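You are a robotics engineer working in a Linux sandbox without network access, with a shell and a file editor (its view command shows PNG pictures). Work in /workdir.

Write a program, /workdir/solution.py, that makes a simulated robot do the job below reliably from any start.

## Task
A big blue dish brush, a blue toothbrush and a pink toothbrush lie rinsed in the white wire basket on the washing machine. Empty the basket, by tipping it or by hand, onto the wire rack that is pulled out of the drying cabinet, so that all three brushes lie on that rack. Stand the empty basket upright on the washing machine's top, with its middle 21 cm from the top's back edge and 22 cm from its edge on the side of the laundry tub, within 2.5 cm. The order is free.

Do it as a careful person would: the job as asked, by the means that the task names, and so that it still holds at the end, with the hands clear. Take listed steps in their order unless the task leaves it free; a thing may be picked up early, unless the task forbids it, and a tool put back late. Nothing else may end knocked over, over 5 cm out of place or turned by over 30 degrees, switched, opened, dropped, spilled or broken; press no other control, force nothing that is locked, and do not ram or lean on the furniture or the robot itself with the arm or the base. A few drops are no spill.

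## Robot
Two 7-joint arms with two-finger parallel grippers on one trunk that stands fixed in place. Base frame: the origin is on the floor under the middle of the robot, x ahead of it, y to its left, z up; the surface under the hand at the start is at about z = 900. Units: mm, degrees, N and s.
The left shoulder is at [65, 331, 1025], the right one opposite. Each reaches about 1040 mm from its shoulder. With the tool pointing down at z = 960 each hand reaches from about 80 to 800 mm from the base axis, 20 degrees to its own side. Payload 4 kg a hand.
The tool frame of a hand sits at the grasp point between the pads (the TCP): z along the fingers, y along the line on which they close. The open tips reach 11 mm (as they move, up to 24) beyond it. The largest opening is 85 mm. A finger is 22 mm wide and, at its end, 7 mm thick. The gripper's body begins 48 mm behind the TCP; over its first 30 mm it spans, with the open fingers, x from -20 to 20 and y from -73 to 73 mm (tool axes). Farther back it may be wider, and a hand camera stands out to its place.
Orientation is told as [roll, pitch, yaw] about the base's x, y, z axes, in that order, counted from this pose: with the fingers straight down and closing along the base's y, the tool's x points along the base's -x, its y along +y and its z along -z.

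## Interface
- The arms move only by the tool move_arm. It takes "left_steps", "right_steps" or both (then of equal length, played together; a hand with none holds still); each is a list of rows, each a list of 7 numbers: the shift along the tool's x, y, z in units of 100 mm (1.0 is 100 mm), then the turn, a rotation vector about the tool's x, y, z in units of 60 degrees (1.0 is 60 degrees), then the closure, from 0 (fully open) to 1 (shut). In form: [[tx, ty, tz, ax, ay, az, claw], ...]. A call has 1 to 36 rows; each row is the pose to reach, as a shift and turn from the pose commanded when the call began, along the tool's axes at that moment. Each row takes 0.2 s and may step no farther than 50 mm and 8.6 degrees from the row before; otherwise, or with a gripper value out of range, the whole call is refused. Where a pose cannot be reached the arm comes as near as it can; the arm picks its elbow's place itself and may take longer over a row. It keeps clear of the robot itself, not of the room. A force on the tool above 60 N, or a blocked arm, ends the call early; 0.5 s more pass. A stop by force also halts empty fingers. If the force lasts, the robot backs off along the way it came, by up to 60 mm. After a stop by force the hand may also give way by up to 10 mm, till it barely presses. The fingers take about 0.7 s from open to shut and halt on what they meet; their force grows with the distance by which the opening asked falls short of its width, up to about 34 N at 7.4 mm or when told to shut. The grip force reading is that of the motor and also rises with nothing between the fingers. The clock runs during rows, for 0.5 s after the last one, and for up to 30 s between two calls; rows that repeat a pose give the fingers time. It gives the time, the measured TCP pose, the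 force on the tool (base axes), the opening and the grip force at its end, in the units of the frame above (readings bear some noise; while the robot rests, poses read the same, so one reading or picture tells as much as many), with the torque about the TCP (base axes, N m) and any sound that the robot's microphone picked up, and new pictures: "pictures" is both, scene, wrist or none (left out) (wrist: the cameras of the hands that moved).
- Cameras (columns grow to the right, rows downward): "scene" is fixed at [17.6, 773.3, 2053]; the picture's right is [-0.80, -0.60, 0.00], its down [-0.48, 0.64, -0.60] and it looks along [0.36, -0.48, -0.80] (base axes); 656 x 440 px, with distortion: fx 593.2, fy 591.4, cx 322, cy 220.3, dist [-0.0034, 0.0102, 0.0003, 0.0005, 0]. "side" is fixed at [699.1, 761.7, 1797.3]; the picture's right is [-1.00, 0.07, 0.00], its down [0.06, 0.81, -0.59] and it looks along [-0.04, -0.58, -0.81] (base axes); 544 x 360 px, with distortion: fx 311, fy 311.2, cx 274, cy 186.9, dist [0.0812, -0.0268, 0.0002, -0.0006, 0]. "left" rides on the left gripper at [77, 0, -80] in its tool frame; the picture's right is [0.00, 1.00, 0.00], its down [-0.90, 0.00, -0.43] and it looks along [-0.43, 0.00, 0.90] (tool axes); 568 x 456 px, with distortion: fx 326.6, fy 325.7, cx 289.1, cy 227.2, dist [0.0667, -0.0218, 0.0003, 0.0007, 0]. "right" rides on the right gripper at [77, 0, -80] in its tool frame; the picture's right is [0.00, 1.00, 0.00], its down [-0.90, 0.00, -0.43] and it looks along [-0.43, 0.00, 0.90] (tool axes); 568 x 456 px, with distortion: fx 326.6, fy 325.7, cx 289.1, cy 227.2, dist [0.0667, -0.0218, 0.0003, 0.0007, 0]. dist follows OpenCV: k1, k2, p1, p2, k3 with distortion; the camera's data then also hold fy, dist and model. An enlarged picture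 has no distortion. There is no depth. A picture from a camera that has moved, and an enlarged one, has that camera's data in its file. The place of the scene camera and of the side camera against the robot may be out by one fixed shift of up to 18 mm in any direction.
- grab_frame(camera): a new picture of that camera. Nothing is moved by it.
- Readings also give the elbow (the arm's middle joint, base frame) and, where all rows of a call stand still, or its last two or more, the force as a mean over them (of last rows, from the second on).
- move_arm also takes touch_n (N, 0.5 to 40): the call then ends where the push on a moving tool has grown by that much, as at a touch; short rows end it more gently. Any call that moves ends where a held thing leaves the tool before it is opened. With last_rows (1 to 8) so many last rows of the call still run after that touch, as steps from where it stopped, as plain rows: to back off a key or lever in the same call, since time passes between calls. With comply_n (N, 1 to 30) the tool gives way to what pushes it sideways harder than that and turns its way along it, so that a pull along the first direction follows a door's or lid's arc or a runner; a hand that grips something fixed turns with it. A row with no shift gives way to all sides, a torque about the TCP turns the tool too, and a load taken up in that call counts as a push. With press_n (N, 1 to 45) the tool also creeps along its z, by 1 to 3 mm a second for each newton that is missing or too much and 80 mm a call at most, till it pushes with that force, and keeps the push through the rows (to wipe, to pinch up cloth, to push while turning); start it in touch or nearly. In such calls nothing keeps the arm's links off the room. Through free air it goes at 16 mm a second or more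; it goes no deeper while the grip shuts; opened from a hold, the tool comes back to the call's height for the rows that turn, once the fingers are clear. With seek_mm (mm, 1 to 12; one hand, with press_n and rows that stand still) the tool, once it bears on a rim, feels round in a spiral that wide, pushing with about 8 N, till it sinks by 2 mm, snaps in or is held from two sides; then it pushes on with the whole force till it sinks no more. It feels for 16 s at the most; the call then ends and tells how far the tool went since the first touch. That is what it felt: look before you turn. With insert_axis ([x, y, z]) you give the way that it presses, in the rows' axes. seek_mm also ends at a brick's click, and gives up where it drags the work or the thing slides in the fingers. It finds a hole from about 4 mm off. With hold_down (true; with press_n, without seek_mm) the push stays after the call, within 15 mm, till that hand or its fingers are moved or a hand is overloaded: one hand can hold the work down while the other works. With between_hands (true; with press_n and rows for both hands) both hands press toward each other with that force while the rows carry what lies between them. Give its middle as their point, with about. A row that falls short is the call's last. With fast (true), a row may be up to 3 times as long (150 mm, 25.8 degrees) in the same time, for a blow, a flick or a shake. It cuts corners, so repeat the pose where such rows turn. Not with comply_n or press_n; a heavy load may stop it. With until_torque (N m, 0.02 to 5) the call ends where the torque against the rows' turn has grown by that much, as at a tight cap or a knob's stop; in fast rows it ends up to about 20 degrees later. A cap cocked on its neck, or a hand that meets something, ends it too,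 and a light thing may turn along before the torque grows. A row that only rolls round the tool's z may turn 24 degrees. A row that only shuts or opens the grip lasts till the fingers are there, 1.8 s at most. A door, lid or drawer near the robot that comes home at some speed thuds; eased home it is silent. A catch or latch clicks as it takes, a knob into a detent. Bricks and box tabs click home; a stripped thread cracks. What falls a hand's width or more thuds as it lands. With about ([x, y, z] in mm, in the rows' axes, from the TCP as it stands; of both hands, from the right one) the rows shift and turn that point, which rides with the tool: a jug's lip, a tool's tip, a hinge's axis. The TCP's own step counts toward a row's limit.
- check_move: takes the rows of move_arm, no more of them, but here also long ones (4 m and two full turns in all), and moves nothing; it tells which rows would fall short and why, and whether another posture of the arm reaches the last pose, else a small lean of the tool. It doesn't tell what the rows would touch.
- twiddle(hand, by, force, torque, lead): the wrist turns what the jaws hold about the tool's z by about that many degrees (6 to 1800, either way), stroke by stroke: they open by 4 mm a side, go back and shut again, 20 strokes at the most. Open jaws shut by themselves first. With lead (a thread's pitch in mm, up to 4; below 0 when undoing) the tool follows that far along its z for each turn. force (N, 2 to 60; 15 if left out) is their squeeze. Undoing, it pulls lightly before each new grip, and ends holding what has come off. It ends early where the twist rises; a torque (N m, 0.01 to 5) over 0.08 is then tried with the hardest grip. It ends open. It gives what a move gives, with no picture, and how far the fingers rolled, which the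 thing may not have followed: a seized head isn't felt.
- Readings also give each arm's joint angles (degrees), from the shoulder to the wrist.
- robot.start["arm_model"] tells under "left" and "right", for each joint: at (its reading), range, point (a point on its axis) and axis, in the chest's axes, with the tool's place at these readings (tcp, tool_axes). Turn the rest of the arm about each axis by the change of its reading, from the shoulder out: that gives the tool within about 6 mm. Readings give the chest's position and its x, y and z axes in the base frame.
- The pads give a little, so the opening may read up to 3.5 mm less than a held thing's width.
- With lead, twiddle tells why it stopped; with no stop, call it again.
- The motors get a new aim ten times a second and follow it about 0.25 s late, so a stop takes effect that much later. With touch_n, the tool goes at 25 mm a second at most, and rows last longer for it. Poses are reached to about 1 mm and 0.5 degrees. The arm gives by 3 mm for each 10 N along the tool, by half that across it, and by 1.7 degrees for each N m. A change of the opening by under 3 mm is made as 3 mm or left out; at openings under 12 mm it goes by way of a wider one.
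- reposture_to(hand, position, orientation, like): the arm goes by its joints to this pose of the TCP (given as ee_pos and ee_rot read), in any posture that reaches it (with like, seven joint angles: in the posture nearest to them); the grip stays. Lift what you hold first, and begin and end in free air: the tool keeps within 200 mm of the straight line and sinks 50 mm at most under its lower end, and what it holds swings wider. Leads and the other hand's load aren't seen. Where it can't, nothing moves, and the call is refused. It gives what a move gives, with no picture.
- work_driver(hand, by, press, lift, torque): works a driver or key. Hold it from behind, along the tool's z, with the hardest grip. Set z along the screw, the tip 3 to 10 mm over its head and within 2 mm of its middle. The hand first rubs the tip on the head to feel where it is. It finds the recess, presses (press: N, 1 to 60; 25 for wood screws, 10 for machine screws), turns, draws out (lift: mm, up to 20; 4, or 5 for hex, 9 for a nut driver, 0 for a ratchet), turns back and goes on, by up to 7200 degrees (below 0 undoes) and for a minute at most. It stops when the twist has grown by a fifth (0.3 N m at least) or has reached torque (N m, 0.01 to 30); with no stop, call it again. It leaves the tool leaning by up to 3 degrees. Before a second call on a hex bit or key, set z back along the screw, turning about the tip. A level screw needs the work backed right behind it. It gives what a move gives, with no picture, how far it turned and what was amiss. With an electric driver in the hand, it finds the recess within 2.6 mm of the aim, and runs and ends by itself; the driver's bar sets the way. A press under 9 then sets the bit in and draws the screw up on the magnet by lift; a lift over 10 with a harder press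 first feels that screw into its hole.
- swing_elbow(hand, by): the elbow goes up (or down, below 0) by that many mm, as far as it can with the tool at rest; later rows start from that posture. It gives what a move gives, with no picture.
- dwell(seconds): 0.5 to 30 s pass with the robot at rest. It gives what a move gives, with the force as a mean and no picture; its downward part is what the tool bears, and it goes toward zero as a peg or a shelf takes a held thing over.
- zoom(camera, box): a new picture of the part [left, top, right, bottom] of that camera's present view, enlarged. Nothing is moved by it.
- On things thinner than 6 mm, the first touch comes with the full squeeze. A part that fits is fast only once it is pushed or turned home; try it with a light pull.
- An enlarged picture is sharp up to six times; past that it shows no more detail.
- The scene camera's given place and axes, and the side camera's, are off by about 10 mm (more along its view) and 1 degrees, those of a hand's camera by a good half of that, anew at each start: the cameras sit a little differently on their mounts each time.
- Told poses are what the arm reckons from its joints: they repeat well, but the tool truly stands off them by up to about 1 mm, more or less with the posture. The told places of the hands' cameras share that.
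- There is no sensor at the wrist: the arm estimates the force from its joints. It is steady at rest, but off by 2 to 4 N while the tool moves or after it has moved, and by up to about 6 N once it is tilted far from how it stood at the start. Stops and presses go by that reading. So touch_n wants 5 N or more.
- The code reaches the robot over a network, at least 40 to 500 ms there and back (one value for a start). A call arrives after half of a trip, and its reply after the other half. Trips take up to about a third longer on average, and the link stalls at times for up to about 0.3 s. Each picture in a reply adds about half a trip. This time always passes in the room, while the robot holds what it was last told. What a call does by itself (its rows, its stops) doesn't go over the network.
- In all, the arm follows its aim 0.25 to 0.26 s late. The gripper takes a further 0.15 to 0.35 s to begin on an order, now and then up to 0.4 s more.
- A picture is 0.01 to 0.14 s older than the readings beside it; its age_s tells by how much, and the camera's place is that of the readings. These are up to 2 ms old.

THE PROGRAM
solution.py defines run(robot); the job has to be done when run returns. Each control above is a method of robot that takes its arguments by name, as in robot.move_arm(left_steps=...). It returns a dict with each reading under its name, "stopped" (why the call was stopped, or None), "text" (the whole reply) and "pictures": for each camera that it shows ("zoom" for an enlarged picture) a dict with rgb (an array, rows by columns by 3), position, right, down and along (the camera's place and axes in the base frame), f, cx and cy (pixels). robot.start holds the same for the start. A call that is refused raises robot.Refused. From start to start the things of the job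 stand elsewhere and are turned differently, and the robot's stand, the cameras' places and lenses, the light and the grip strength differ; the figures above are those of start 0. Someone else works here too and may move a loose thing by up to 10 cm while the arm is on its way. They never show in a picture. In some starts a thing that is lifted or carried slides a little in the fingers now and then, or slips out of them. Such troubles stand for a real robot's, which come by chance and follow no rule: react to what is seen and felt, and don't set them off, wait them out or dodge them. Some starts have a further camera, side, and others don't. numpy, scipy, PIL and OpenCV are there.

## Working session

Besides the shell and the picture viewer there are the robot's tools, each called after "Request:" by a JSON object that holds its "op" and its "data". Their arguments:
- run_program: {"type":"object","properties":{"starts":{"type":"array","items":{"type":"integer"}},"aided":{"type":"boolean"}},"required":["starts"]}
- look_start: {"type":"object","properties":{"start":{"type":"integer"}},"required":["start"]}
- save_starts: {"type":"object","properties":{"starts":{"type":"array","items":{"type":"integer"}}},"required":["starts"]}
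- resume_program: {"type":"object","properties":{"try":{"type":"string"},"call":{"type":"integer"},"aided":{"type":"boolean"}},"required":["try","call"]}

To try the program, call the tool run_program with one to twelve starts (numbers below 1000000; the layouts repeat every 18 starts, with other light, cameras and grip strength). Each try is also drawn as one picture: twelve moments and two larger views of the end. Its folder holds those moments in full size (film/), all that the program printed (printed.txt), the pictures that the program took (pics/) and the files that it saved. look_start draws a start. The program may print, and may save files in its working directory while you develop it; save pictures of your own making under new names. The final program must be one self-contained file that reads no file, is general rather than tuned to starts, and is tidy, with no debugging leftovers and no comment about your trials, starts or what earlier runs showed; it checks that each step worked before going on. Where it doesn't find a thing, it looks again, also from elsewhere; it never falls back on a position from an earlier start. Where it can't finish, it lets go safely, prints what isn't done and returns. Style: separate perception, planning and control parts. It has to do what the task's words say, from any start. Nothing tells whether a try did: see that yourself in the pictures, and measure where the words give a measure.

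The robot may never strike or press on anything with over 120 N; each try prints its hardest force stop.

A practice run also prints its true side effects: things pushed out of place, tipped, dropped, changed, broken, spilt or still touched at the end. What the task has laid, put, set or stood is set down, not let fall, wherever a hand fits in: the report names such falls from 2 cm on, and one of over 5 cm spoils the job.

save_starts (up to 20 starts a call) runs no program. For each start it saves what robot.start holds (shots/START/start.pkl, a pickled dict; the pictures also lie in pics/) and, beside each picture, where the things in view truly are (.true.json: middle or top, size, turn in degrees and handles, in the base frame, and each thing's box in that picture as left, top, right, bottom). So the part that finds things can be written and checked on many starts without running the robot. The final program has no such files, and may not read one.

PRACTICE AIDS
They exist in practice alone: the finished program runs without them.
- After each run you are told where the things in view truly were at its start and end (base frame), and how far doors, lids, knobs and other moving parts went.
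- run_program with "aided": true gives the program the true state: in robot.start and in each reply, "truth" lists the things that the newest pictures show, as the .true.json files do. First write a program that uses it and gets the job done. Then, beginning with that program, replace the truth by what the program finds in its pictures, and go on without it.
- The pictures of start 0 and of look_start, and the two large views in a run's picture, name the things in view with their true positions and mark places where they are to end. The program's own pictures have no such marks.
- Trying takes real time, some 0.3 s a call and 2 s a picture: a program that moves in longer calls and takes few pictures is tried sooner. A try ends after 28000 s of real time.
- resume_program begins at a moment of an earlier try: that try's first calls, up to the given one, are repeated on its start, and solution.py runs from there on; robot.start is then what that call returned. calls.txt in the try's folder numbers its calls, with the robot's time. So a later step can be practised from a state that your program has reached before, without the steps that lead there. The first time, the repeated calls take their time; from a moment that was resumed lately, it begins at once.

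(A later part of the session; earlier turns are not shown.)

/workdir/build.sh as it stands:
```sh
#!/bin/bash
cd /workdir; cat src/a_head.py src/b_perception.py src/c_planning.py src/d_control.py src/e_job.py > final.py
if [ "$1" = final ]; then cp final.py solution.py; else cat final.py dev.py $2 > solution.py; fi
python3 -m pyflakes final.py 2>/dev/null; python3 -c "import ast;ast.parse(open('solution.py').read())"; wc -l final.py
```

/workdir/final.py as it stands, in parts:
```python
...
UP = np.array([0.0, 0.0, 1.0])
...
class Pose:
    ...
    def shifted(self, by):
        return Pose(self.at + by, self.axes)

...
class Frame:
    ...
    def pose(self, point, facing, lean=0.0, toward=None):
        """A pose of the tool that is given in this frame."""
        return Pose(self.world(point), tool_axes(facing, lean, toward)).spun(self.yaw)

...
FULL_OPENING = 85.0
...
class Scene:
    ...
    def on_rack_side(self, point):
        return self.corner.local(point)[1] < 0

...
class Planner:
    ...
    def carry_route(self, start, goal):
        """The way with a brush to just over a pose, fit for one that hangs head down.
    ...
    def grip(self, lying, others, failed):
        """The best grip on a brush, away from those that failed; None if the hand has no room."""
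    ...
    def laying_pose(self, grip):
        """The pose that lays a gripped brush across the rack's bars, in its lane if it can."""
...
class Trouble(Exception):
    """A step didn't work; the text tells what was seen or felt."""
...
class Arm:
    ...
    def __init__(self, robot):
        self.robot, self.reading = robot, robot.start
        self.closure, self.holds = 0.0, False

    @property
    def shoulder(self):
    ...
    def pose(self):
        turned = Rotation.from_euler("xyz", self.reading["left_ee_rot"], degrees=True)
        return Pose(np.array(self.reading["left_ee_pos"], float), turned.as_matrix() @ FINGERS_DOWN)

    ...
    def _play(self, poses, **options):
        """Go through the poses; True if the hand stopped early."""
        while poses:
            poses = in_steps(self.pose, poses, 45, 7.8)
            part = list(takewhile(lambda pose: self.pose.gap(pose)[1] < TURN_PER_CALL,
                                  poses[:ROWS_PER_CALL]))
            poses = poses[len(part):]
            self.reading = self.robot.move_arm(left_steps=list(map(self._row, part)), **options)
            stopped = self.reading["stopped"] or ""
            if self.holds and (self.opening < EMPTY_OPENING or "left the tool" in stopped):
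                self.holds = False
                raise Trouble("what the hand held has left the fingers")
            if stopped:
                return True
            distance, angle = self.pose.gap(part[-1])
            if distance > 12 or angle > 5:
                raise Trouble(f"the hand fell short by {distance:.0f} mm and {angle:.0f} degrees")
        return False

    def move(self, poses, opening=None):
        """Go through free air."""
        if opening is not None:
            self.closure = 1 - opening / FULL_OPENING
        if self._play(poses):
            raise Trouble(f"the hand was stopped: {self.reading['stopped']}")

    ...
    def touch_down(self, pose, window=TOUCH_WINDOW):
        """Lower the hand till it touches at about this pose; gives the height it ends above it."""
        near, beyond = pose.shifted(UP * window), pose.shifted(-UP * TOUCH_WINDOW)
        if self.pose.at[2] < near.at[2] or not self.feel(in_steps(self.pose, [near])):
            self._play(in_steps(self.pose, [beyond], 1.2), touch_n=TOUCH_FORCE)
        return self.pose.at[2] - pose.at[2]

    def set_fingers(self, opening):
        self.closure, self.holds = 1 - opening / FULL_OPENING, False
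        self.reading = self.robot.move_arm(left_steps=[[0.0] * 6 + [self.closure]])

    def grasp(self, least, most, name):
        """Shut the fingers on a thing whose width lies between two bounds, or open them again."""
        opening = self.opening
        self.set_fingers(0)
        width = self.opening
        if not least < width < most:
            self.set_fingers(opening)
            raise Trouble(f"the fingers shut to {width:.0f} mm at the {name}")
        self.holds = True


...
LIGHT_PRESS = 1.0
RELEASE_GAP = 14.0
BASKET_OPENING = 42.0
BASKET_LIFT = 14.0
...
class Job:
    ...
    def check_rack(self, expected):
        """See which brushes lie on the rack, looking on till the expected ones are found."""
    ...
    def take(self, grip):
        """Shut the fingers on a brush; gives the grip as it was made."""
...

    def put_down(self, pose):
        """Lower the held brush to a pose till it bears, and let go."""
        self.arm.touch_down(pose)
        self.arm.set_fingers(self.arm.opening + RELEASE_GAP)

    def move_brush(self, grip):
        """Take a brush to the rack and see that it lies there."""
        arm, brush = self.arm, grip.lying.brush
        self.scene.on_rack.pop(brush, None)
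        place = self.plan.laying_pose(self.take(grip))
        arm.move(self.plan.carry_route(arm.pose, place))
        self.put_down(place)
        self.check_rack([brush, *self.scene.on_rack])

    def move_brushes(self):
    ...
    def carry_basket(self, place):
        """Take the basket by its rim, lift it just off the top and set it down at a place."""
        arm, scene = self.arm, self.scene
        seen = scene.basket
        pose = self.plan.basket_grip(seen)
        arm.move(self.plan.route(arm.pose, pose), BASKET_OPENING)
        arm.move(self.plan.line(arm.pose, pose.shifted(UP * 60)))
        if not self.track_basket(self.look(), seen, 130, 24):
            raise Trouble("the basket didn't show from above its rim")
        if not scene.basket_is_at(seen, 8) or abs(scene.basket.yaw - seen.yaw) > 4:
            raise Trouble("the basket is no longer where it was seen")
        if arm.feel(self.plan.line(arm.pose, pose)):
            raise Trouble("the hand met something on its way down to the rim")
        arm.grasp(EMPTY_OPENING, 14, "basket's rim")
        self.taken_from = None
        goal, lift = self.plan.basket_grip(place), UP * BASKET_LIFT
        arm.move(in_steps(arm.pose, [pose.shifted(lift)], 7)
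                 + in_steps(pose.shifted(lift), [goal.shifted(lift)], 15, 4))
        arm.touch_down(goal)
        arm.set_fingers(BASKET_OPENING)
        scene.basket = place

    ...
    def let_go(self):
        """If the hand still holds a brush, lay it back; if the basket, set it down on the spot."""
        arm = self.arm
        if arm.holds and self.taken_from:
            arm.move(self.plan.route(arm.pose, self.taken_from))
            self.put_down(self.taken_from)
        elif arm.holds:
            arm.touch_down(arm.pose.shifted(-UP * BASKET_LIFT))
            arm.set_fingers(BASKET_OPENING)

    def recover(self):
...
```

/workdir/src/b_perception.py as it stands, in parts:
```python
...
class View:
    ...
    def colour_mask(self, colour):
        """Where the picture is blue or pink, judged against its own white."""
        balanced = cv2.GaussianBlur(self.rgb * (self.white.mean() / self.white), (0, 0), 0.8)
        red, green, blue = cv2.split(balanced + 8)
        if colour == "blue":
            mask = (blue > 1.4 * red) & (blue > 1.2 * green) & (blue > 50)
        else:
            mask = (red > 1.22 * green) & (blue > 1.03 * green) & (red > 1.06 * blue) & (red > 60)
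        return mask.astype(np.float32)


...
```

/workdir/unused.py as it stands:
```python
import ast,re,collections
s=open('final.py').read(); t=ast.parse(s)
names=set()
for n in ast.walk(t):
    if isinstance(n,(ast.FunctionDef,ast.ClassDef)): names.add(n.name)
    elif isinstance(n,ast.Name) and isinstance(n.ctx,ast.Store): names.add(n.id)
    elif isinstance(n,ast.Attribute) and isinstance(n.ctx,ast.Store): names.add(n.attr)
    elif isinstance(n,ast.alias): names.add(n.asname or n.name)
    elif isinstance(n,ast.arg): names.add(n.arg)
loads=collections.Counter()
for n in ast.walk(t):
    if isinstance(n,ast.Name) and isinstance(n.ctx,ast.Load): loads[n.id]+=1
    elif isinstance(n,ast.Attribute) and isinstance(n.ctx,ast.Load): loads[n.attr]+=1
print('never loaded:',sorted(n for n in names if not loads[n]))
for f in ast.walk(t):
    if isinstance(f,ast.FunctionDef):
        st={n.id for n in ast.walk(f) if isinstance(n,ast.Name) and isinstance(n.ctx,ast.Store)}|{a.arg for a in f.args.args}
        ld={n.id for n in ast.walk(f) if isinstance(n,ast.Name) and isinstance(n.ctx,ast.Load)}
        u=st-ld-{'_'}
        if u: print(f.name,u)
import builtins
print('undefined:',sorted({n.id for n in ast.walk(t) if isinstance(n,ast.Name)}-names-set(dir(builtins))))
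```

```bash
cd /workdir; python3 - <<'E'
def sub(path, pairs):
    s=open(path).read()
    for a,b in pairs:
        assert s.count(a)==1,(path,a,s.count(a))
        s=s.replace(a,b)
    open(path,'w').write(s)
sub('src/b_perception.py',[('(red > 1.22 * green) & (blue > 1.03 * green) & (red > 1.06 * blue)','(red > 1.15 * green) & (blue > 1.02 * green) & (red > 1.04 * blue)')])
sub('src/d_control.py',[
('''        self.closure, self.holds = 0.0, False

''','''        self.closure, self.holds, self.loose_opening = 0.0, False, FULL_OPENING

'''),
('''                self.holds = False
                raise Trouble("what''','''                self.release()
                raise Trouble("what'''),
('''        opening = self.opening
        self.set_fingers(0)
        width = self.opening
        if not least < width < most:
            self.set_fingers(opening)
            raise Trouble(f"the fingers shut to {width:.0f} mm at the {name}")
        self.holds = True
''','''        self.loose_opening = self.opening
        self.set_fingers(0)
        width = self.opening
        if not least < width < most:
            self.release()
            raise Trouble(f"the fingers shut to {width:.0f} mm at the {name}")
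        self.holds = True

    def release(self):
        """Open the fingers as wide as they were before the grasp."""
        self.set_fingers(self.loose_opening)

    def set_down(self, pose):
        """Lower what is held till it bears at about this pose, and let go."""
        self.touch_down(pose)
        self.release()
'''),
])
sub('src/e_job.py',[
('''RELEASE_GAP = 14.0
''',''),
('''    def put_down(self, pose):
        """Lower the held brush to a pose till it bears, and let go."""
        self.arm.touch_down(pose)
        self.arm.set_fingers(self.arm.opening + RELEASE_GAP)

''',''),
('''        """Take a brush to the rack and see that it lies there."""
        arm, brush = self.arm, grip.lying.brush
        self.scene.on_rack.pop(brush, None)
        place = self.plan.laying_pose(self.take(grip))
        arm.move(self.plan.carry_route(arm.pose, place))
        self.put_down(place)
        self.check_rack([brush, *self.scene.on_rack])
''','''        """Take a brush to the rack and see how it lies there, also if it slipped out above it."""
        arm, scene, brush = self.arm, self.scene, grip.lying.brush
        scene.on_rack.pop(brush, None)
        place = self.plan.laying_pose(self.take(grip))
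        try:
            arm.move(self.plan.carry_route(arm.pose, place))
            arm.set_down(place)
        finally:
            if scene.on_rack_side(arm.pose.at):
                self.check_rack([brush, *scene.on_rack])
'''),
('''        arm.touch_down(goal)
        arm.set_fingers(BASKET_OPENING)
''','''        arm.set_down(goal)
'''),
('''            self.put_down(self.taken_from)
        elif arm.holds:
            arm.touch_down(arm.pose.shifted(-UP * BASKET_LIFT))
            arm.set_fingers(BASKET_OPENING)
''','''            arm.set_down(self.taken_from)
        elif arm.holds:
            arm.set_down(arm.pose.shifted(-UP * BASKET_LIFT))
'''),
])
E
./build.sh dev; python3 unused.py; awk 'length>100' final.py; sed -n '/^# The job/,$p' final.py
```

```text
1350 final.py
never loaded: ['_', '__init__', 'run', 'score']
scan {'score'}
undefined: ['trouble']
# The job
# ======================================================================================

BRUSH_TRIES = 14
BASKET_TRIES = 6
ROUNDS = 3
GOAL_TOLERANCE = 10.0
HOVER = 55.0
LIGHT_PRESS = 1.0
BASKET_OPENING = 42.0
BASKET_LIFT = 14.0
SEARCH_BORDER = 130.0


class Job:
    """The steps of the job, each with its check."""

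    def __init__(self, robot):
        self.arm, self.scene = Arm(robot), Scene()
        self.plan = Planner(self.scene, self.arm.shoulder)
        self.troubles = (Trouble, robot.Refused)
        self.offset = NO_OFFSET
        self.taken_from = None
        self.failed = []
        self.basket_stood = False

    # Looking

    def look(self, pose=None):
        """A view from where the hand is, or from a pose with the fingers wide open."""
        if pose is not None:
            self.let_go()
            self.arm.move(self.plan.route(self.arm.pose, pose), FULL_OPENING)
            if not self.scene.on_rack_side(pose.at):
                self.arm.restore_posture()
        return View(self.arm.picture(), self.arm.opening, self.offset)

    def survey(self):
        """Make room, find the furniture, and measure on the rack how the camera sits."""
        self.arm.reposture("right", PARK_POSE, PARK_JOINTS)
        scene = self.scene
        for pose in SURVEY_POSES:
            self.arm.reposture("left", pose, SURVEY_JOINTS)
            first = self.look()
            washer = find_outline([first], WASHER, WORK_AREA, 200, np.arange(-12, 13),
                                  0.1, 0.6, True)
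            if washer:
                break
        else:
            raise Missing("the washing machine was not found")
        scene.washer, views = washer.frame, []
        for pose in self.plan.rack_survey():
            views.append(self.look(pose))
            rack = len(views) >= 3 and find_outline(views, RACK, scene.washer.child(RACK_NEAR),
                                                    120, np.arange(-6, 7), 3, 0.7, True)
            if rack:
                break
        else:
            raise Missing("the rack was not found")
        scene.rack, self.offset, first.offset = rack.frame, rack.offset, rack.offset
        scene.washer = refine([first], WASHER, scene.washer, 0.1).frame

    def measure_washer(self):
        """Fit the washer's edges anew, from near enough to set the basket by them."""
        views = []
        for pose in self.plan.washer_overviews():
            views.append(self.look(pose))
            fit = len(views) >= 2 and find_outline(views, WASHER, self.scene.washer, 30,
                                                   np.arange(-2, 3), 0.1, 0.65)
            if fit:
                self.scene.washer = fit.frame
                return
        raise Trouble("the edges of the washing machine were not found")

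    def track_basket(self, view, around, span, turns):
        """Look for the basket within a span and so many degrees of a frame; True if it shows."""
        fit = find_outline([view], BASKET, replace(around, z=self.scene.washer.z), span,
                           np.arange(-turns, turns + 1, 2), 3, 0.6)
        if fit:
            self.scene.basket = replace(fit.frame, z=self.scene.washer.z)
        return fit is not None

    def find_basket(self):
        """Find the basket where it stands now; gives a view down into it."""
        scene = self.scene
        for pose in ([None] if scene.basket else []) + self.plan.washer_overviews():
            if pose is None or self.track_basket(self.look(pose), scene.washer, 260, 90):
                for _ in range(2):
                    before = scene.basket
                    view = self.look(self.plan.view_over(before.at))
                    if not self.track_basket(view, before, 130, 24):
                        break
                    if scene.basket_is_at(before, 35):
                        return view
        raise Missing("the basket was not found")

    def brushes_on_washer(self, view):
        """The brushes that a view shows in the basket or beside it."""
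        scene = self.scene
        floor, found = scene.washer.child(UP * BASKET_FLOOR), {}
        for brush, lying in find_brushes(view, floor, WASHER_HALF + SEARCH_BORDER).items():
            if scene.in_basket(lying.frame.at):
                found[brush] = lying
            elif scene.washer.margin(lying.frame.at, WASHER_HALF) > 0:
                found[brush] = Lying(brush, replace(lying.frame, z=scene.washer.z))
        return found

    def check_rack(self, expected):
        """See which brushes lie on the rack, looking on till the expected ones are found."""
        scene, found = self.scene, {}
        for pose in self.plan.rack_overviews():
            seen = find_brushes(self.look(pose), scene.rack, RACK_HALF + SEARCH_BORDER)
            found = {brush: lying for brush, lying in seen.items()
                     if scene.rack.margin(lying.frame.at, RACK_HALF) > -60} | found
            if all(brush in found for brush in expected):
                break
        scene.on_rack = found

    def find_loose_brushes(self, wanted):
        """The brushes in the first view from above that shows a wanted one."""
        found = self.brushes_on_washer(self.find_basket())
        if found.keys() & wanted:
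            return found
        self.check_rack(BRUSHES)
        if self.scene.on_rack.keys() & wanted:
            return self.scene.on_rack
        for pose in self.plan.washer_overviews():
            found = self.brushes_on_washer(self.look(pose))
            places = [found[brush].frame.at for brush in wanted if brush in found]
            if places:
                return found | self.brushes_on_washer(self.look(self.plan.view_over(places[0])))
        return {}

    # The brushes

    def come_down(self, plan, opening):
        """Lower the hand to just over a brush, looking on the way; gives the plan corrected."""
        arm, lying, name = self.arm, plan.lying, plan.lying.brush.name
        arm.move(self.plan.route(arm.pose, plan.pose), opening)
        for height in (arm.pose.at[2] - plan.pose.at[2] - 60, HOVER):
            if arm.feel(self.plan.line(arm.pose, plan.pose.shifted(UP * max(height, HOVER)))):
                self.failed.append(plan.pose)
                raise Trouble(f"the hand met something on its way down to the {name}")
            error = sideways_error(self.look(), lying)
            if error is None:
                raise Trouble(f"the {name} is no longer where it was seen")
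        frame = lying.frame.child([0, error, 0])
        pose = plan.pose.shifted(frame.at - lying.frame.at)
        self.failed.append(pose)
        arm.move([pose.shifted(UP * (HOVER - 10))])
        return replace(plan, lying=Lying(lying.brush, frame), pose=pose)

    def draw_off_wall(self, drag):
        """Draw a brush toward the basket's middle, from behind or bearing lightly on its back."""
        arm = self.arm
        drag = self.come_down(drag, 0)
        on_its_back = arm.touch_down(drag.pose, drag.lying.brush.top + 4) > 3
        start = arm.pose.shifted(UP * (-LIGHT_PRESS if on_its_back else 2))
        arm.move(in_steps(arm.pose, [start] + [pose.shifted(start.at) for pose in drag.path], 5, 2))

    def take(self, grip):
        """Shut the fingers on a brush; gives the grip as it was made."""
        grip = self.come_down(grip, grip.opening)
        arm, pose, name = self.arm, grip.pose, grip.lying.brush.name
        above = arm.touch_down(pose)
        if above > 4:
            raise Trouble(f"the fingers touched {above:.0f} mm too high at the {name}")
        arm.move([arm.pose.shifted(-UP * LIGHT_PRESS)])
        arm.grasp(0.35 * grip.lying.brush.width, 1.5 * grip.lying.brush.width, name)
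        self.failed.clear()
        self.taken_from = pose
        return grip

    def move_brush(self, grip):
        """Take a brush to the rack and see how it lies there, also if it slipped out above it."""
        arm, scene, brush = self.arm, self.scene, grip.lying.brush
        scene.on_rack.pop(brush, None)
        place = self.plan.laying_pose(self.take(grip))
        try:
            arm.move(self.plan.carry_route(arm.pose, place))
            arm.set_down(place)
        finally:
            if scene.on_rack_side(arm.pose.at):
                self.check_rack([brush, *scene.on_rack])

    def move_brushes(self):
        """Bring the brushes to the rack, choosing each step from a new look."""
        scene = self.scene
        for _ in range(BRUSH_TRIES):
            wanted = [brush for brush in BRUSHES if not scene.is_laid(brush)]
            if not wanted:
                return
            try:
                brushes = self.find_loose_brushes(wanted)
                if any(map(scene.is_laid, wanted)):
                    continue
                step = self.plan.next_step(brushes, wanted, self.failed)
                if isinstance(step, Grip):
                    self.move_brush(step)
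                elif isinstance(step, Drag):
                    self.draw_off_wall(step)
                elif not scene.basket_is_at(scene.working_place, 25):
                    self.find_basket()
                    self.carry_basket(scene.working_place)
                else:
                    print("No further brush was found in the hand's reach.")
                    return
            except self.troubles as trouble:
                print(f"Trying again: {trouble}.")
                self.recover()

    # The basket

    def carry_basket(self, place):
        """Take the basket by its rim, lift it just off the top and set it down at a place."""
        arm, scene = self.arm, self.scene
        seen = scene.basket
        pose = self.plan.basket_grip(seen)
        arm.move(self.plan.route(arm.pose, pose), BASKET_OPENING)
        arm.move(self.plan.line(arm.pose, pose.shifted(UP * 60)))
        if not self.track_basket(self.look(), seen, 130, 24):
            raise Trouble("the basket didn't show from above its rim")
        if not scene.basket_is_at(seen, 8) or abs(scene.basket.yaw - seen.yaw) > 4:
            raise Trouble("the basket is no longer where it was seen")
        if arm.feel(self.plan.line(arm.pose, pose)):
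            raise Trouble("the hand met something on its way down to the rim")
        arm.grasp(EMPTY_OPENING, 14, "basket's rim")
        self.taken_from = None
        goal, lift = self.plan.basket_grip(place), UP * BASKET_LIFT
        arm.move(in_steps(arm.pose, [pose.shifted(lift)], 7)
                 + in_steps(pose.shifted(lift), [goal.shifted(lift)], 15, 4))
        arm.set_down(goal)
        scene.basket = place

    def stand_basket(self):
        """Move the basket till it is seen to stand at its goal."""
        scene, measured = self.scene, False
        for tries_left in range(BASKET_TRIES, -1, -1):
            try:
                if not measured:
                    self.measure_washer()
                    measured = True
                self.find_basket()
                self.basket_stood = scene.basket_is_at(scene.goal, GOAL_TOLERANCE)
                if self.basket_stood or not tries_left:
                    return
                self.carry_basket(scene.goal)
            except self.troubles as trouble:
                print(f"Trying again: {trouble}.")
                self.recover()

    # Getting clear

    def let_go(self):
        """If the hand still holds a brush, lay it back; if the basket, set it down on the spot."""
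        arm = self.arm
        if arm.holds and self.taken_from:
            arm.move(self.plan.route(arm.pose, self.taken_from))
            arm.set_down(self.taken_from)
        elif arm.holds:
            arm.set_down(arm.pose.shifted(-UP * BASKET_LIFT))

    def recover(self):
        """Bring the hand up empty after a trouble."""
        try:
            self.let_go()
            self.arm.move(self.plan.line(self.arm.pose, self.plan.raised(self.arm.pose)))
        except self.troubles as trouble:
            print(f"Getting clear: {trouble}.")

    def undone(self):
        left = [f"the {brush.name} is not on the rack" for brush in BRUSHES
                if not self.scene.is_laid(brush)]
        return left + ([] if self.basket_stood else ["the basket is not at its place"])

    def do(self):
        self.survey()
        for _ in range(ROUNDS):
            self.move_brushes()
            self.stand_basket()
            laid = list(self.scene.on_rack)
            self.check_rack(laid)
            if all(map(self.scene.is_laid, laid)):
                break


def run(robot):
    job = Job(robot)
    try:
        job.do()
    except (Missing, *job.troubles) as trouble:
        print(f"Giving up: {trouble}.")
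        if job.scene.washer:
            job.recover()
    undone = job.undone()
    print("Not done: " + "; ".join(undone) + "." if undone else "Done.")
```

```bash
cd /workdir; sed -i 's/^GOAL_TOLERANCE = 10.0/GOAL_TOLERANCE = 8.0/' src/e_job.py; ./build.sh dev
```

```text
1350 final.py
```

Request:
{"op": "run_program", "data": {"starts": [47,48,49,50,51,1006,1007,1017,1018,1019]}}

```text
start 47: the program ran to its end; ended at 281 s after 112 calls; force stops 0; side effects: none; picture: runs/027_start47/film.png
truly, at the start (base frame, mm): dish brush middle [652.0, 270.0, 876.0], turned 0.0 degrees; top of the middle drying rack top [420.0, -285.0, 900.0], turned -90.0 degrees; toothbrush middle [622.0, 205.0, 864.0], turned 0.0 degrees; toothbrush middle [692.0, 230.0, 864.0], turned 0.0 degrees; freezer basket middle [652.0, 235.0, 935.0], turned -90.0 degrees; washing machine top top [775.0, 300.0, 850.0], turned -90.0 degrees; middle drying rack middle [420.0, -285.0, 896.0], slid to 360.0 (shut 0.0, open 360.0); washing machine start button middle [494.0, 45.0, 760.0], slid to -0.0 (shut 0.0, open 2.0); washing machine power button middle [494.0, 150.0, 760.0], slid to -0.0 (shut 0.0, open 2.0); washing machine program dial middle [486.0, 305.0, 776.0], turned to 0.0 degrees (shut 0.0, open 315.0)
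truly, at the end (base frame, mm): dish brush middle [249.0, -218.0, 920.0], turned -89.0 degrees; top of the middle drying rack top [420.0, -285.0, 900.0], turned -90.0 degrees; toothbrush middle [319.0, -251.0, 908.0], turned -91.0 degrees; toothbrush middle [375.0, -250.0, 908.0], turned -89.0 degrees; freezer basket middle [835.0, 372.0, 935.0], turned -90.0 degrees; washing machine top top [775.0, 300.0, 850.0], turned -90.0 degrees; middle drying rack middle [420.0, -285.0, 896.0], slid to 360.0 (shut 0.0, open 360.0)
truly, parts that move: middle drying rack slides from 0 (shut) to 360 (open) mm: 360 at the start, 360 to 360 on the way, 360 at the end; washing machine start button slides from 0 (shut) to 2 (open) mm: -0 at the start, -0 to -0 on the way, -0 at the end; washing machine power button slides from 0 (shut) to 2 (open) mm: -0 at the start, -0 to -0 on the way, -0 at the end; washing machine program dial turns from 0 (shut) to 315 (open) degrees: 0 at the start, 0 to 0 on the way, 0 at the end; drying cabinet door turns from 0 (shut) to 86 (open) degrees: 86 at the start, 86 to 86 on the way, 86 at the end; washing machine soap drawer slides from 0 (shut) to 200 (open) mm: 0 at the start, 0 to 0 on the way, 0 at the end
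Trying again: the fingers shut to 0 mm at the blue toothbrush.
Done.

start 48: the program ran to its end; ended at 234 s after 87 calls; force stops 0; side effects: none; picture: runs/027_start48/film.png
truly, at the start (base frame, mm): dish brush middle [674.0, 345.0, 876.0], turned 0.0 degrees; top of the middle drying rack top [420.0, -285.0, 900.0], turned -90.0 degrees; toothbrush middle [644.0, 280.0, 864.0], turned 0.0 degrees; toothbrush middle [714.0, 305.0, 864.0], turned 0.0 degrees; freezer basket middle [674.0, 310.0, 935.0], turned -90.0 degrees; washing machine top top [775.0, 300.0, 850.0], turned -90.0 degrees; middle drying rack middle [420.0, -285.0, 896.0], slid to 360.0 (shut 0.0, open 360.0); washing machine start button middle [494.0, 45.0, 760.0], slid to -0.0 (shut 0.0, open 2.0); washing machine power button middle [494.0, 150.0, 760.0], slid to -0.0 (shut 0.0, open 2.0); washing machine program dial middle [486.0, 305.0, 776.0], turned to 0.0 degrees (shut 0.0, open 315.0)
truly, at the end (base frame, mm): dish brush middle [246.0, -219.0, 920.0], turned -89.0 degrees; top of the middle drying rack top [420.0, -285.0, 900.0], turned -90.0 degrees; toothbrush middle [317.0, -252.0, 908.0], turned -90.0 degrees; toothbrush middle [370.0, -252.0, 908.0], turned -90.0 degrees; freezer basket middle [836.0, 374.0, 935.0], turned -90.0 degrees; washing machine top top [775.0, 300.0, 850.0], turned -90.0 degrees; middle drying rack middle [420.0, -285.0, 896.0], slid to 360.0 (shut 0.0, open 360.0)
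truly, parts that move: middle drying rack slides from 0 (shut) to 360 (open) mm: 360 at the start, 360 to 360 on the way, 360 at the end; washing machine start button slides from 0 (shut) to 2 (open) mm: -0 at the start, -0 to -0 on the way, -0 at the end; washing machine power button slides from 0 (shut) to 2 (open) mm: -0 at the start, -0 to -0 on the way, -0 at the end; washing machine program dial turns from 0 (shut) to 315 (open) degrees: 0 at the start, 0 to 0 on the way, 0 at the end; drying cabinet door turns from 0 (shut) to 86 (open) degrees: 86 at the start, 86 to 86 on the way, 86 at the end; washing machine soap drawer slides from 0 (shut) to 200 (open) mm: 0 at the start, 0 to 0 on the way, 0 at the end; washing machine drum turns from 0 (shut) to 120 (open) degrees: 0 at the start, 0 to 0 on the way, 0 at the end; top drying rack slides from 0 (shut) to 360 (open) mm: 0 at the start, 0 to 0 on the way, 0 at the end
Done.

start 49: the program ran to its end; ended at 228 s after 88 calls; force stops 0; side effects: none; picture: runs/027_start49/film.png
truly, at the start (base frame, mm): dish brush middle [651.0, 412.0, 876.0], turned 0.0 degrees; top of the middle drying rack top [420.0, -235.0, 900.0], turned -90.0 degrees; toothbrush middle [621.0, 347.0, 864.0], turned 0.0 degrees; toothbrush middle [691.0, 372.0, 864.0], turned 0.0 degrees; freezer basket middle [651.0, 377.0, 935.0], turned -90.0 degrees; washing machine top top [775.0, 350.0, 850.0], turned -90.0 degrees; middle drying rack middle [420.0, -235.0, 896.0], slid to 360.0 (shut 0.0, open 360.0); washing machine start button middle [494.0, 95.0, 760.0], slid to -0.0 (shut 0.0, open 2.0); washing machine power button middle [494.0, 200.0, 760.0], slid to -0.0 (shut 0.0, open 2.0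); washing machine program dial middle [486.0, 355.0, 776.0], turned to 0.0 degrees (shut 0.0, open 315.0)
truly, at the end (base frame, mm): dish brush middle [248.0, -165.0, 920.0], turned -89.0 degrees; top of the middle drying rack top [420.0, -235.0, 900.0], turned -90.0 degrees; toothbrush middle [319.0, -199.0, 908.0], turned -90.0 degrees; toothbrush middle [369.0, -196.0, 908.0], turned -92.0 degrees; freezer basket middle [836.0, 428.0, 935.0], turned -90.0 degrees; washing machine top top [775.0, 350.0, 850.0], turned -90.0 degrees; middle drying rack middle [420.0, -235.0, 896.0], slid to 359.9 (shut 0.0, open 360.0)
truly, parts that move: middle drying rack slides from 0 (shut) to 360 (open) mm: 360 at the start, 359.9 to 360 on the way, 359.9 at the end; washing machine start button slides from 0 (shut) to 2 (open) mm: -0 at the start, -0 to -0 on the way, -0 at the end; washing machine power button slides from 0 (shut) to 2 (open) mm: -0 at the start, -0 to -0 on the way, -0 at the end; washing machine program dial turns from 0 (shut) to 315 (open) degrees: 0 at the start, 0 to 0 on the way, 0 at the end; drying cabinet door turns from 0 (shut) to 86 (open) degrees: 86 at the start, 86 to 86 on the way, 86 at the end; washing machine soap drawer slides from 0 (shut) to 200 (open) mm: 0 at the start, 0 to 0 on the way, 0 at the end; washing machine door turns from 0 (shut) to 130 (open) degrees: 0 at the start, 0 to 0 on the way, 0 at the end; cold tap turns from 0 (shut) to 85 (open) degrees: 0 at the start, 0 to 0 on the way, 0 at the end
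Done.

start 50: the program ran to its end; ended at 330 s after 108 calls; force stops 0; side effects: none; picture: runs/027_start50/film.png
truly, at the start (base frame, mm): dish brush middle [743.0, 432.0, 876.0], turned 0.0 degrees; top of the middle drying rack top [470.0, -285.0, 900.0], turned -90.0 degrees; toothbrush middle [713.0, 367.0, 864.0], turned 0.0 degrees; toothbrush middle [783.0, 392.0, 864.0], turned 0.0 degrees; freezer basket middle [743.0, 397.0, 935.0], turned -90.0 degrees; washing machine top top [825.0, 300.0, 850.0], turned -90.0 degrees; middle drying rack middle [470.0, -285.0, 896.0], slid to 360.0 (shut 0.0, open 360.0); washing machine start button middle [544.0, 45.0, 760.0], slid to -0.0 (shut 0.0, open 2.0); washing machine power button middle [544.0, 150.0, 760.0], slid to -0.0 (shut 0.0, open 2.0); washing machine program dial middle [536.0, 305.0, 776.0], turned to 0.0 degrees (shut 0.0, open 315.0)
truly, at the end (base frame, mm): dish brush middle [304.0, -203.0, 920.0], turned -88.0 degrees; top of the middle drying rack top [470.0, -285.0, 900.0], turned -90.0 degrees; toothbrush middle [374.0, -248.0, 908.0], turned -90.0 degrees; toothbrush middle [429.0, -248.0, 908.0], turned -91.0 degrees; freezer basket middle [886.0, 376.0, 935.0], turned -90.0 degrees; washing machine top top [825.0, 300.0, 850.0], turned -90.0 degrees; middle drying rack middle [470.0, -285.0, 896.0], slid to 360.0 (shut 0.0, open 360.0)
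truly, parts that move: middle drying rack slides from 0 (shut) to 360 (open) mm: 360 at the start, 360 to 360 on the way, 360 at the end; washing machine start button slides from 0 (shut) to 2 (open) mm: -0 at the start, -0 to -0 on the way, -0 at the end; washing machine power button slides from 0 (shut) to 2 (open) mm: -0 at the start, -0 to -0 on the way, -0 at the end; washing machine program dial turns from 0 (shut) to 315 (open) degrees: 0 at the start, 0 to 0 on the way, 0 at the end; drying cabinet door turns from 0 (shut) to 86 (open) degrees: 86 at the start, 86 to 86 on the way, 86 at the end; washing machine soap drawer slides from 0 (shut) to 200 (open) mm: 0 at the start, 0 to 0 on the way, 0 at the end; top drying rack slides from 0 (shut) to 360 (open) mm: 0 at the start, 0 to 0 on the way, 0 at the end; cold tap turns from 0 (shut) to 85 (open) degrees: 0 at the start, 0 to 0 on the way, 0 at the end
Trying again: the blue toothbrush is no longer where it was seen.
Done.

start 51: the program ran to its end; ended at 272 s after 106 calls; force stops 0; side effects: none; picture: runs/027_start51/film.png
truly, at the start (base frame, mm): dish brush middle [698.0, 339.0, 876.0], turned 0.0 degrees; top of the middle drying rack top [420.0, -235.0, 900.0], turned -90.0 degrees; toothbrush middle [668.0, 274.0, 864.0], turned 0.0 degrees; toothbrush middle [738.0, 299.0, 864.0], turned 0.0 degrees; freezer basket middle [698.0, 304.0, 935.0], turned -90.0 degrees; washing machine top top [775.0, 350.0, 850.0], turned -90.0 degrees; middle drying rack middle [420.0, -235.0, 896.0], slid to 360.0 (shut 0.0, open 360.0); washing machine start button middle [494.0, 95.0, 760.0], slid to -0.0 (shut 0.0, open 2.0); washing machine program dial middle [486.0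, 355.0, 776.0], turned to 0.0 degrees (shut 0.0, open 315.0); washing machine power button middle [494.0, 200.0, 760.0], slid to -0.0 (shut 0.0, open 2.0)
truly, at the end (base frame, mm): dish brush middle [248.0, -168.0, 920.0], turned -89.0 degrees; top of the middle drying rack top [420.0, -235.0, 900.0], turned -90.0 degrees; toothbrush middle [311.0, -199.0, 908.0], turned -92.0 degrees; toothbrush middle [371.0, -199.0, 908.0], turned -91.0 degrees; freezer basket middle [838.0, 426.0, 935.0], turned -90.0 degrees; washing machine top top [775.0, 350.0, 850.0], turned -90.0 degrees; middle drying rack middle [420.0, -235.0, 896.0], slid to 359.9 (shut 0.0, open 360.0)
truly, parts that move: middle drying rack slides from 0 (shut) to 360 (open) mm: 360 at the start, 359.9 to 360 on the way, 359.9 at the end; washing machine start button slides from 0 (shut) to 2 (open) mm: -0 at the start, -0 to -0 on the way, -0 at the end; washing machine program dial turns from 0 (shut) to 315 (open) degrees: 0 at the start, 0 to 0 on the way, 0 at the end; washing machine power button slides from 0 (shut) to 2 (open) mm: -0 at the start, -0 to -0 on the way, -0 at the end; drying cabinet door turns from 0 (shut) to 86 (open) degrees: 86 at the start, 86 to 86 on the way, 86 at the end; washing machine soap drawer slides from 0 (shut) to 200 (open) mm: 0 at the start, 0 to 0 on the way, 0 at the end; washing machine drum turns from 0 (shut) to 120 (open) degrees: 0 at the start, 0 to 0 on the way, 0 at the end; cold tap turns from 0 (shut) to 85 (open) degrees: 0 at the start, 0 to 0 on the way, 0 at the end
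Trying again: the pink toothbrush is no longer where it was seen.
Done.

start 1006: the program ran to its end; ended at 215 s after 88 calls; force stops 0; side effects: none; picture: runs/027_start1006/film.png
truly, at the start (base frame, mm): dish brush middle [701.0, 220.0, 876.0], turned 0.0 degrees; top of the middle drying rack top [470.0, -235.0, 900.0], turned -90.0 degrees; toothbrush middle [671.0, 155.0, 864.0], turned 0.0 degrees; toothbrush middle [741.0, 180.0, 864.0], turned 0.0 degrees; freezer basket middle [701.0, 185.0, 935.0], turned -90.0 degrees; washing machine top top [825.0, 350.0, 850.0], turned -90.0 degrees; middle drying rack middle [470.0, -235.0, 896.0], slid to 360.0 (shut 0.0, open 360.0); washing machine start button middle [544.0, 95.0, 760.0], slid to -0.0 (shut 0.0, open 2.0); washing machine power button middle [544.0, 200.0, 760.0], slid to -0.0 (shut 0.0, open 2.0)
truly, at the end (base frame, mm): dish brush middle [299.0, -165.0, 920.0], turned -90.0 degrees; top of the middle drying rack top [470.0, -235.0, 900.0], turned -90.0 degrees; toothbrush middle [368.0, -197.0, 908.0], turned -90.0 degrees; toothbrush middle [422.0, -195.0, 908.0], turned -92.0 degrees; freezer basket middle [886.0, 426.0, 935.0], turned -90.0 degrees; washing machine top top [825.0, 350.0, 850.0], turned -90.0 degrees; middle drying rack middle [470.0, -235.0, 896.0], slid to 360.0 (shut 0.0, open 360.0)
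truly, parts that move: middle drying rack slides from 0 (shut) to 360 (open) mm: 360 at the start, 360 to 360 on the way, 360 at the end; washing machine start button slides from 0 (shut) to 2 (open) mm: -0 at the start, -0 to -0 on the way, -0 at the end; washing machine power button slides from 0 (shut) to 2 (open) mm: -0 at the start, -0 to -0 on the way, -0 at the end; washing machine program dial turns from 0 (shut) to 315 (open) degrees: 0 at the start, 0 to 0 on the way, 0 at the end; drying cabinet door turns from 0 (shut) to 86 (open) degrees: 86 at the start, 86 to 86 on the way, 86 at the end; washing machine soap drawer slides from 0 (shut) to 200 (open) mm: 0 at the start, 0 to 0 on the way, 0 at the end
Done.

start 1007: the program ran to its end; ended at 298 s after 108 calls; force stops 0; side effects: none; picture: runs/027_start1007/film.png
truly, at the start (base frame, mm): dish brush middle [673.0, 376.0, 876.0], turned 0.0 degrees; top of the middle drying rack top [420.0, -235.0, 900.0], turned -90.0 degrees; toothbrush middle [643.0, 311.0, 864.0], turned 0.0 degrees; toothbrush middle [713.0, 336.0, 864.0], turned 0.0 degrees; freezer basket middle [673.0, 341.0, 935.0], turned -90.0 degrees; washing machine top top [775.0, 350.0, 850.0], turned -90.0 degrees; middle drying rack middle [420.0, -235.0, 896.0], slid to 360.0 (shut 0.0, open 360.0); washing machine start button middle [494.0, 95.0, 760.0], slid to -0.0 (shut 0.0, open 2.0); washing machine program dial middle [486.0, 355.0, 776.0], turned to 0.0 degrees (shut 0.0, open 315.0); washing machine soap drawer middle [577.0, 536.0, 770.0], slid to 0.0 (shut 0.0, open 200.0); washing machine power button middle [494.0, 200.0, 760.0], slid to -0.0 (shut 0.0, open 2.0)
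truly, at the end (base frame, mm): dish brush middle [247.0, -166.0, 920.0], turned -89.0 degrees; top of the middle drying rack top [420.0, -235.0, 900.0], turned -90.0 degrees; toothbrush middle [313.0, -198.0, 908.0], turned -91.0 degrees; toothbrush middle [369.0, -198.0, 908.0], turned -92.0 degrees; freezer basket middle [837.0, 429.0, 935.0], turned -90.0 degrees; washing machine top top [775.0, 350.0, 850.0], turned -90.0 degrees; middle drying rack middle [420.0, -235.0, 896.0], slid to 360.0 (shut 0.0, open 360.0)
truly, parts that move: middle drying rack slides from 0 (shut) to 360 (open) mm: 360 at the start, 360 to 360 on the way, 360 at the end; washing machine start button slides from 0 (shut) to 2 (open) mm: -0 at the start, -0 to -0 on the way, -0 at the end; washing machine program dial turns from 0 (shut) to 315 (open) degrees: 0 at the start, 0 to 0 on the way, 0 at the end; washing machine soap drawer slides from 0 (shut) to 200 (open) mm: 0 at the start, 0 to 0 on the way, 0 at the end; washing machine power button slides from 0 (shut) to 2 (open) mm: -0 at the start, -0 to -0 on the way, -0 at the end; drying cabinet door turns from 0 (shut) to 86 (open) degrees: 86 at the start, 86 to 86 on the way, 86 at the end; washing machine drum turns from 0 (shut) to 120 (open) degrees: 0 at the start, 0 to 0 on the way, 0 at the end; cold tap turns from 0 (shut) to 85 (open) degrees: 0 at the start, 0 to 0 on the way, 0 at the end
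Trying again: the pink toothbrush is no longer where it was seen.
Done.

start 1017: the program ran to its end; ended at 228 s after 88 calls; force stops 0; side effects: none; picture: runs/027_start1017/film.png
truly, at the start (base frame, mm): dish brush middle [652.0, 261.0, 876.0], turned 0.0 degrees; top of the middle drying rack top [420.0, -235.0, 900.0], turned -90.0 degrees; toothbrush middle [622.0, 196.0, 864.0], turned 0.0 degrees; toothbrush middle [692.0, 221.0, 864.0], turned 0.0 degrees; freezer basket middle [652.0, 226.0, 935.0], turned -90.0 degrees; washing machine top top [775.0, 350.0, 850.0], turned -90.0 degrees; middle drying rack middle [420.0, -235.0, 896.0], slid to 360.0 (shut 0.0, open 360.0); washing machine start button middle [494.0, 95.0, 760.0], slid to -0.0 (shut 0.0, open 2.0); washing machine program dial middle [486.0, 355.0, 776.0], turned to 0.0 degrees (shut 0.0, open 315.0); washing machine power button middle [494.0, 200.0, 760.0], slid to -0.0 (shut 0.0, open 2.0)
truly, at the end (base frame, mm): dish brush middle [250.0, -166.0, 920.0], turned -89.0 degrees; top of the middle drying rack top [420.0, -235.0, 900.0], turned -90.0 degrees; toothbrush middle [318.0, -199.0, 908.0], turned -90.0 degrees; toothbrush middle [371.0, -196.0, 908.0], turned -92.0 degrees; freezer basket middle [837.0, 428.0, 935.0], turned -90.0 degrees; washing machine top top [775.0, 350.0, 850.0], turned -90.0 degrees; middle drying rack middle [420.0, -235.0, 896.0], slid to 360.0 (shut 0.0, open 360.0)
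truly, parts that move: middle drying rack slides from 0 (shut) to 360 (open) mm: 360 at the start, 360 to 360 on the way, 360 at the end; washing machine start button slides from 0 (shut) to 2 (open) mm: -0 at the start, -0 to -0 on the way, -0 at the end; washing machine program dial turns from 0 (shut) to 315 (open) degrees: 0 at the start, 0 to 0 on the way, 0 at the end; washing machine power button slides from 0 (shut) to 2 (open) mm: -0 at the start, -0 to -0 on the way, -0 at the end; drying cabinet door turns from 0 (shut) to 86 (open) degrees: 86 at the start, 86 to 86 on the way, 86 at the end; washing machine soap drawer slides from 0 (shut) to 200 (open) mm: 0 at the start, 0 to 0 on the way, 0 at the end
Done.

start 1018: the program ran to its end; ended at 235 s after 88 calls; force stops 0; side effects: none; picture: runs/027_start1018/film.png
truly, at the start (base frame, mm): dish brush middle [739.0, 200.0, 876.0], turned 0.0 degrees; top of the middle drying rack top [420.0, -235.0, 900.0], turned -90.0 degrees; toothbrush middle [709.0, 135.0, 864.0], turned 0.0 degrees; toothbrush middle [779.0, 160.0, 864.0], turned 0.0 degrees; freezer basket middle [739.0, 165.0, 935.0], turned -90.0 degrees; washing machine top top [775.0, 350.0, 850.0], turned -90.0 degrees; middle drying rack middle [420.0, -235.0, 896.0], slid to 360.0 (shut 0.0, open 360.0); washing machine power button middle [494.0, 200.0, 760.0], slid to -0.0 (shut 0.0, open 2.0); washing machine program dial middle [486.0, 355.0, 776.0], turned to 0.0 degrees (shut 0.0, open 315.0); top drying rack middle [780.0, -235.0, 1296.0], slid to 0.0 (shut 0.0, open 360.0); washing machine start button middle [494.0, 95.0, 760.0], slid to -0.0 (shut 0.0, open 2.0)
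truly, at the end (base frame, mm): dish brush middle [247.0, -165.0, 920.0], turned -89.0 degrees; top of the middle drying rack top [420.0, -235.0, 900.0], turned -90.0 degrees; toothbrush middle [319.0, -198.0, 908.0], turned -90.0 degrees; toothbrush middle [370.0, -196.0, 908.0], turned -92.0 degrees; freezer basket middle [837.0, 429.0, 935.0], turned -90.0 degrees; washing machine top top [775.0, 350.0, 850.0], turned -90.0 degrees; middle drying rack middle [420.0, -235.0, 896.0], slid to 360.0 (shut 0.0, open 360.0)
truly, parts that move: middle drying rack slides from 0 (shut) to 360 (open) mm: 360 at the start, 360 to 360 on the way, 360 at the end; washing machine power button slides from 0 (shut) to 2 (open) mm: -0 at the start, -0 to -0 on the way, -0 at the end; washing machine program dial turns from 0 (shut) to 315 (open) degrees: 0 at the start, 0 to 0 on the way, 0 at the end; top drying rack slides from 0 (shut) to 360 (open) mm: 0 at the start, 0 to 0 on the way, 0 at the end; washing machine start button slides from 0 (shut) to 2 (open) mm: -0 at the start, -0 to -0 on the way, -0 at the end; drying cabinet door turns from 0 (shut) to 86 (open) degrees: 86 at the start, 86 to 86 on the way, 86 at the end; washing machine soap drawer slides from 0 (shut) to 200 (open) mm: 0 at the start, 0 to 0 on the way, 0 at the end
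Done.

start 1019: the program ran to its end; ended at 238 s after 87 calls; force stops 0; side effects: none; picture: runs/027_start1019/film.png
truly, at the start (base frame, mm): dish brush middle [652.0, 270.0, 876.0], turned 0.0 degrees; top of the middle drying rack top [420.0, -285.0, 900.0], turned -90.0 degrees; toothbrush middle [622.0, 205.0, 864.0], turned 0.0 degrees; toothbrush middle [692.0, 230.0, 864.0], turned 0.0 degrees; freezer basket middle [652.0, 235.0, 935.0], turned -90.0 degrees; washing machine top top [775.0, 300.0, 850.0], turned -90.0 degrees; middle drying rack middle [420.0, -285.0, 896.0], slid to 360.0 (shut 0.0, open 360.0); washing machine start button middle [494.0, 45.0, 760.0], slid to -0.0 (shut 0.0, open 2.0); top drying rack middle [780.0, -285.0, 1296.0], slid to 0.0 (shut 0.0, open 360.0); washing machine program dial middle [486.0, 305.0, 776.0], turned to 0.0 degrees (shut 0.0, open 315.0); washing machine power button middle [494.0, 150.0, 760.0], slid to -0.0 (shut 0.0, open 2.0)
truly, at the end (base frame, mm): dish brush middle [250.0, -218.0, 920.0], turned -88.0 degrees; top of the middle drying rack top [420.0, -285.0, 900.0], turned -90.0 degrees; toothbrush middle [318.0, -252.0, 908.0], turned -89.0 degrees; toothbrush middle [367.0, -249.0, 908.0], turned -91.0 degrees; freezer basket middle [836.0, 375.0, 935.0], turned -90.0 degrees; washing machine top top [775.0, 300.0, 850.0], turned -90.0 degrees; middle drying rack middle [420.0, -285.0, 896.0], slid to 359.9 (shut 0.0, open 360.0)
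truly, parts that move: middle drying rack slides from 0 (shut) to 360 (open) mm: 360 at the start, 359.9 to 360 on the way, 359.9 at the end; washing machine start button slides from 0 (shut) to 2 (open) mm: -0 at the start, -0 to -0 on the way, -0 at the end; top drying rack slides from 0 (shut) to 360 (open) mm: 0 at the start, 0 to 0 on the way, 0 at the end; washing machine program dial turns from 0 (shut) to 315 (open) degrees: 0 at the start, 0 to 0 on the way, 0 at the end; washing machine power button slides from 0 (shut) to 2 (open) mm: -0 at the start, -0 to -0 on the way, -0 at the end; drying cabinet door turns from 0 (shut) to 86 (open) degrees: 86 at the start, 86 to 86 on the way, 86 at the end; washing machine soap drawer slides from 0 (shut) to 200 (open) mm: 0 at the start, 0 to 0 on the way, 0 at the end; cold tap turns from 0 (shut) to 85 (open) degrees: 0 at the start, 0 to 0 on the way, 0 at the end
Done.
```

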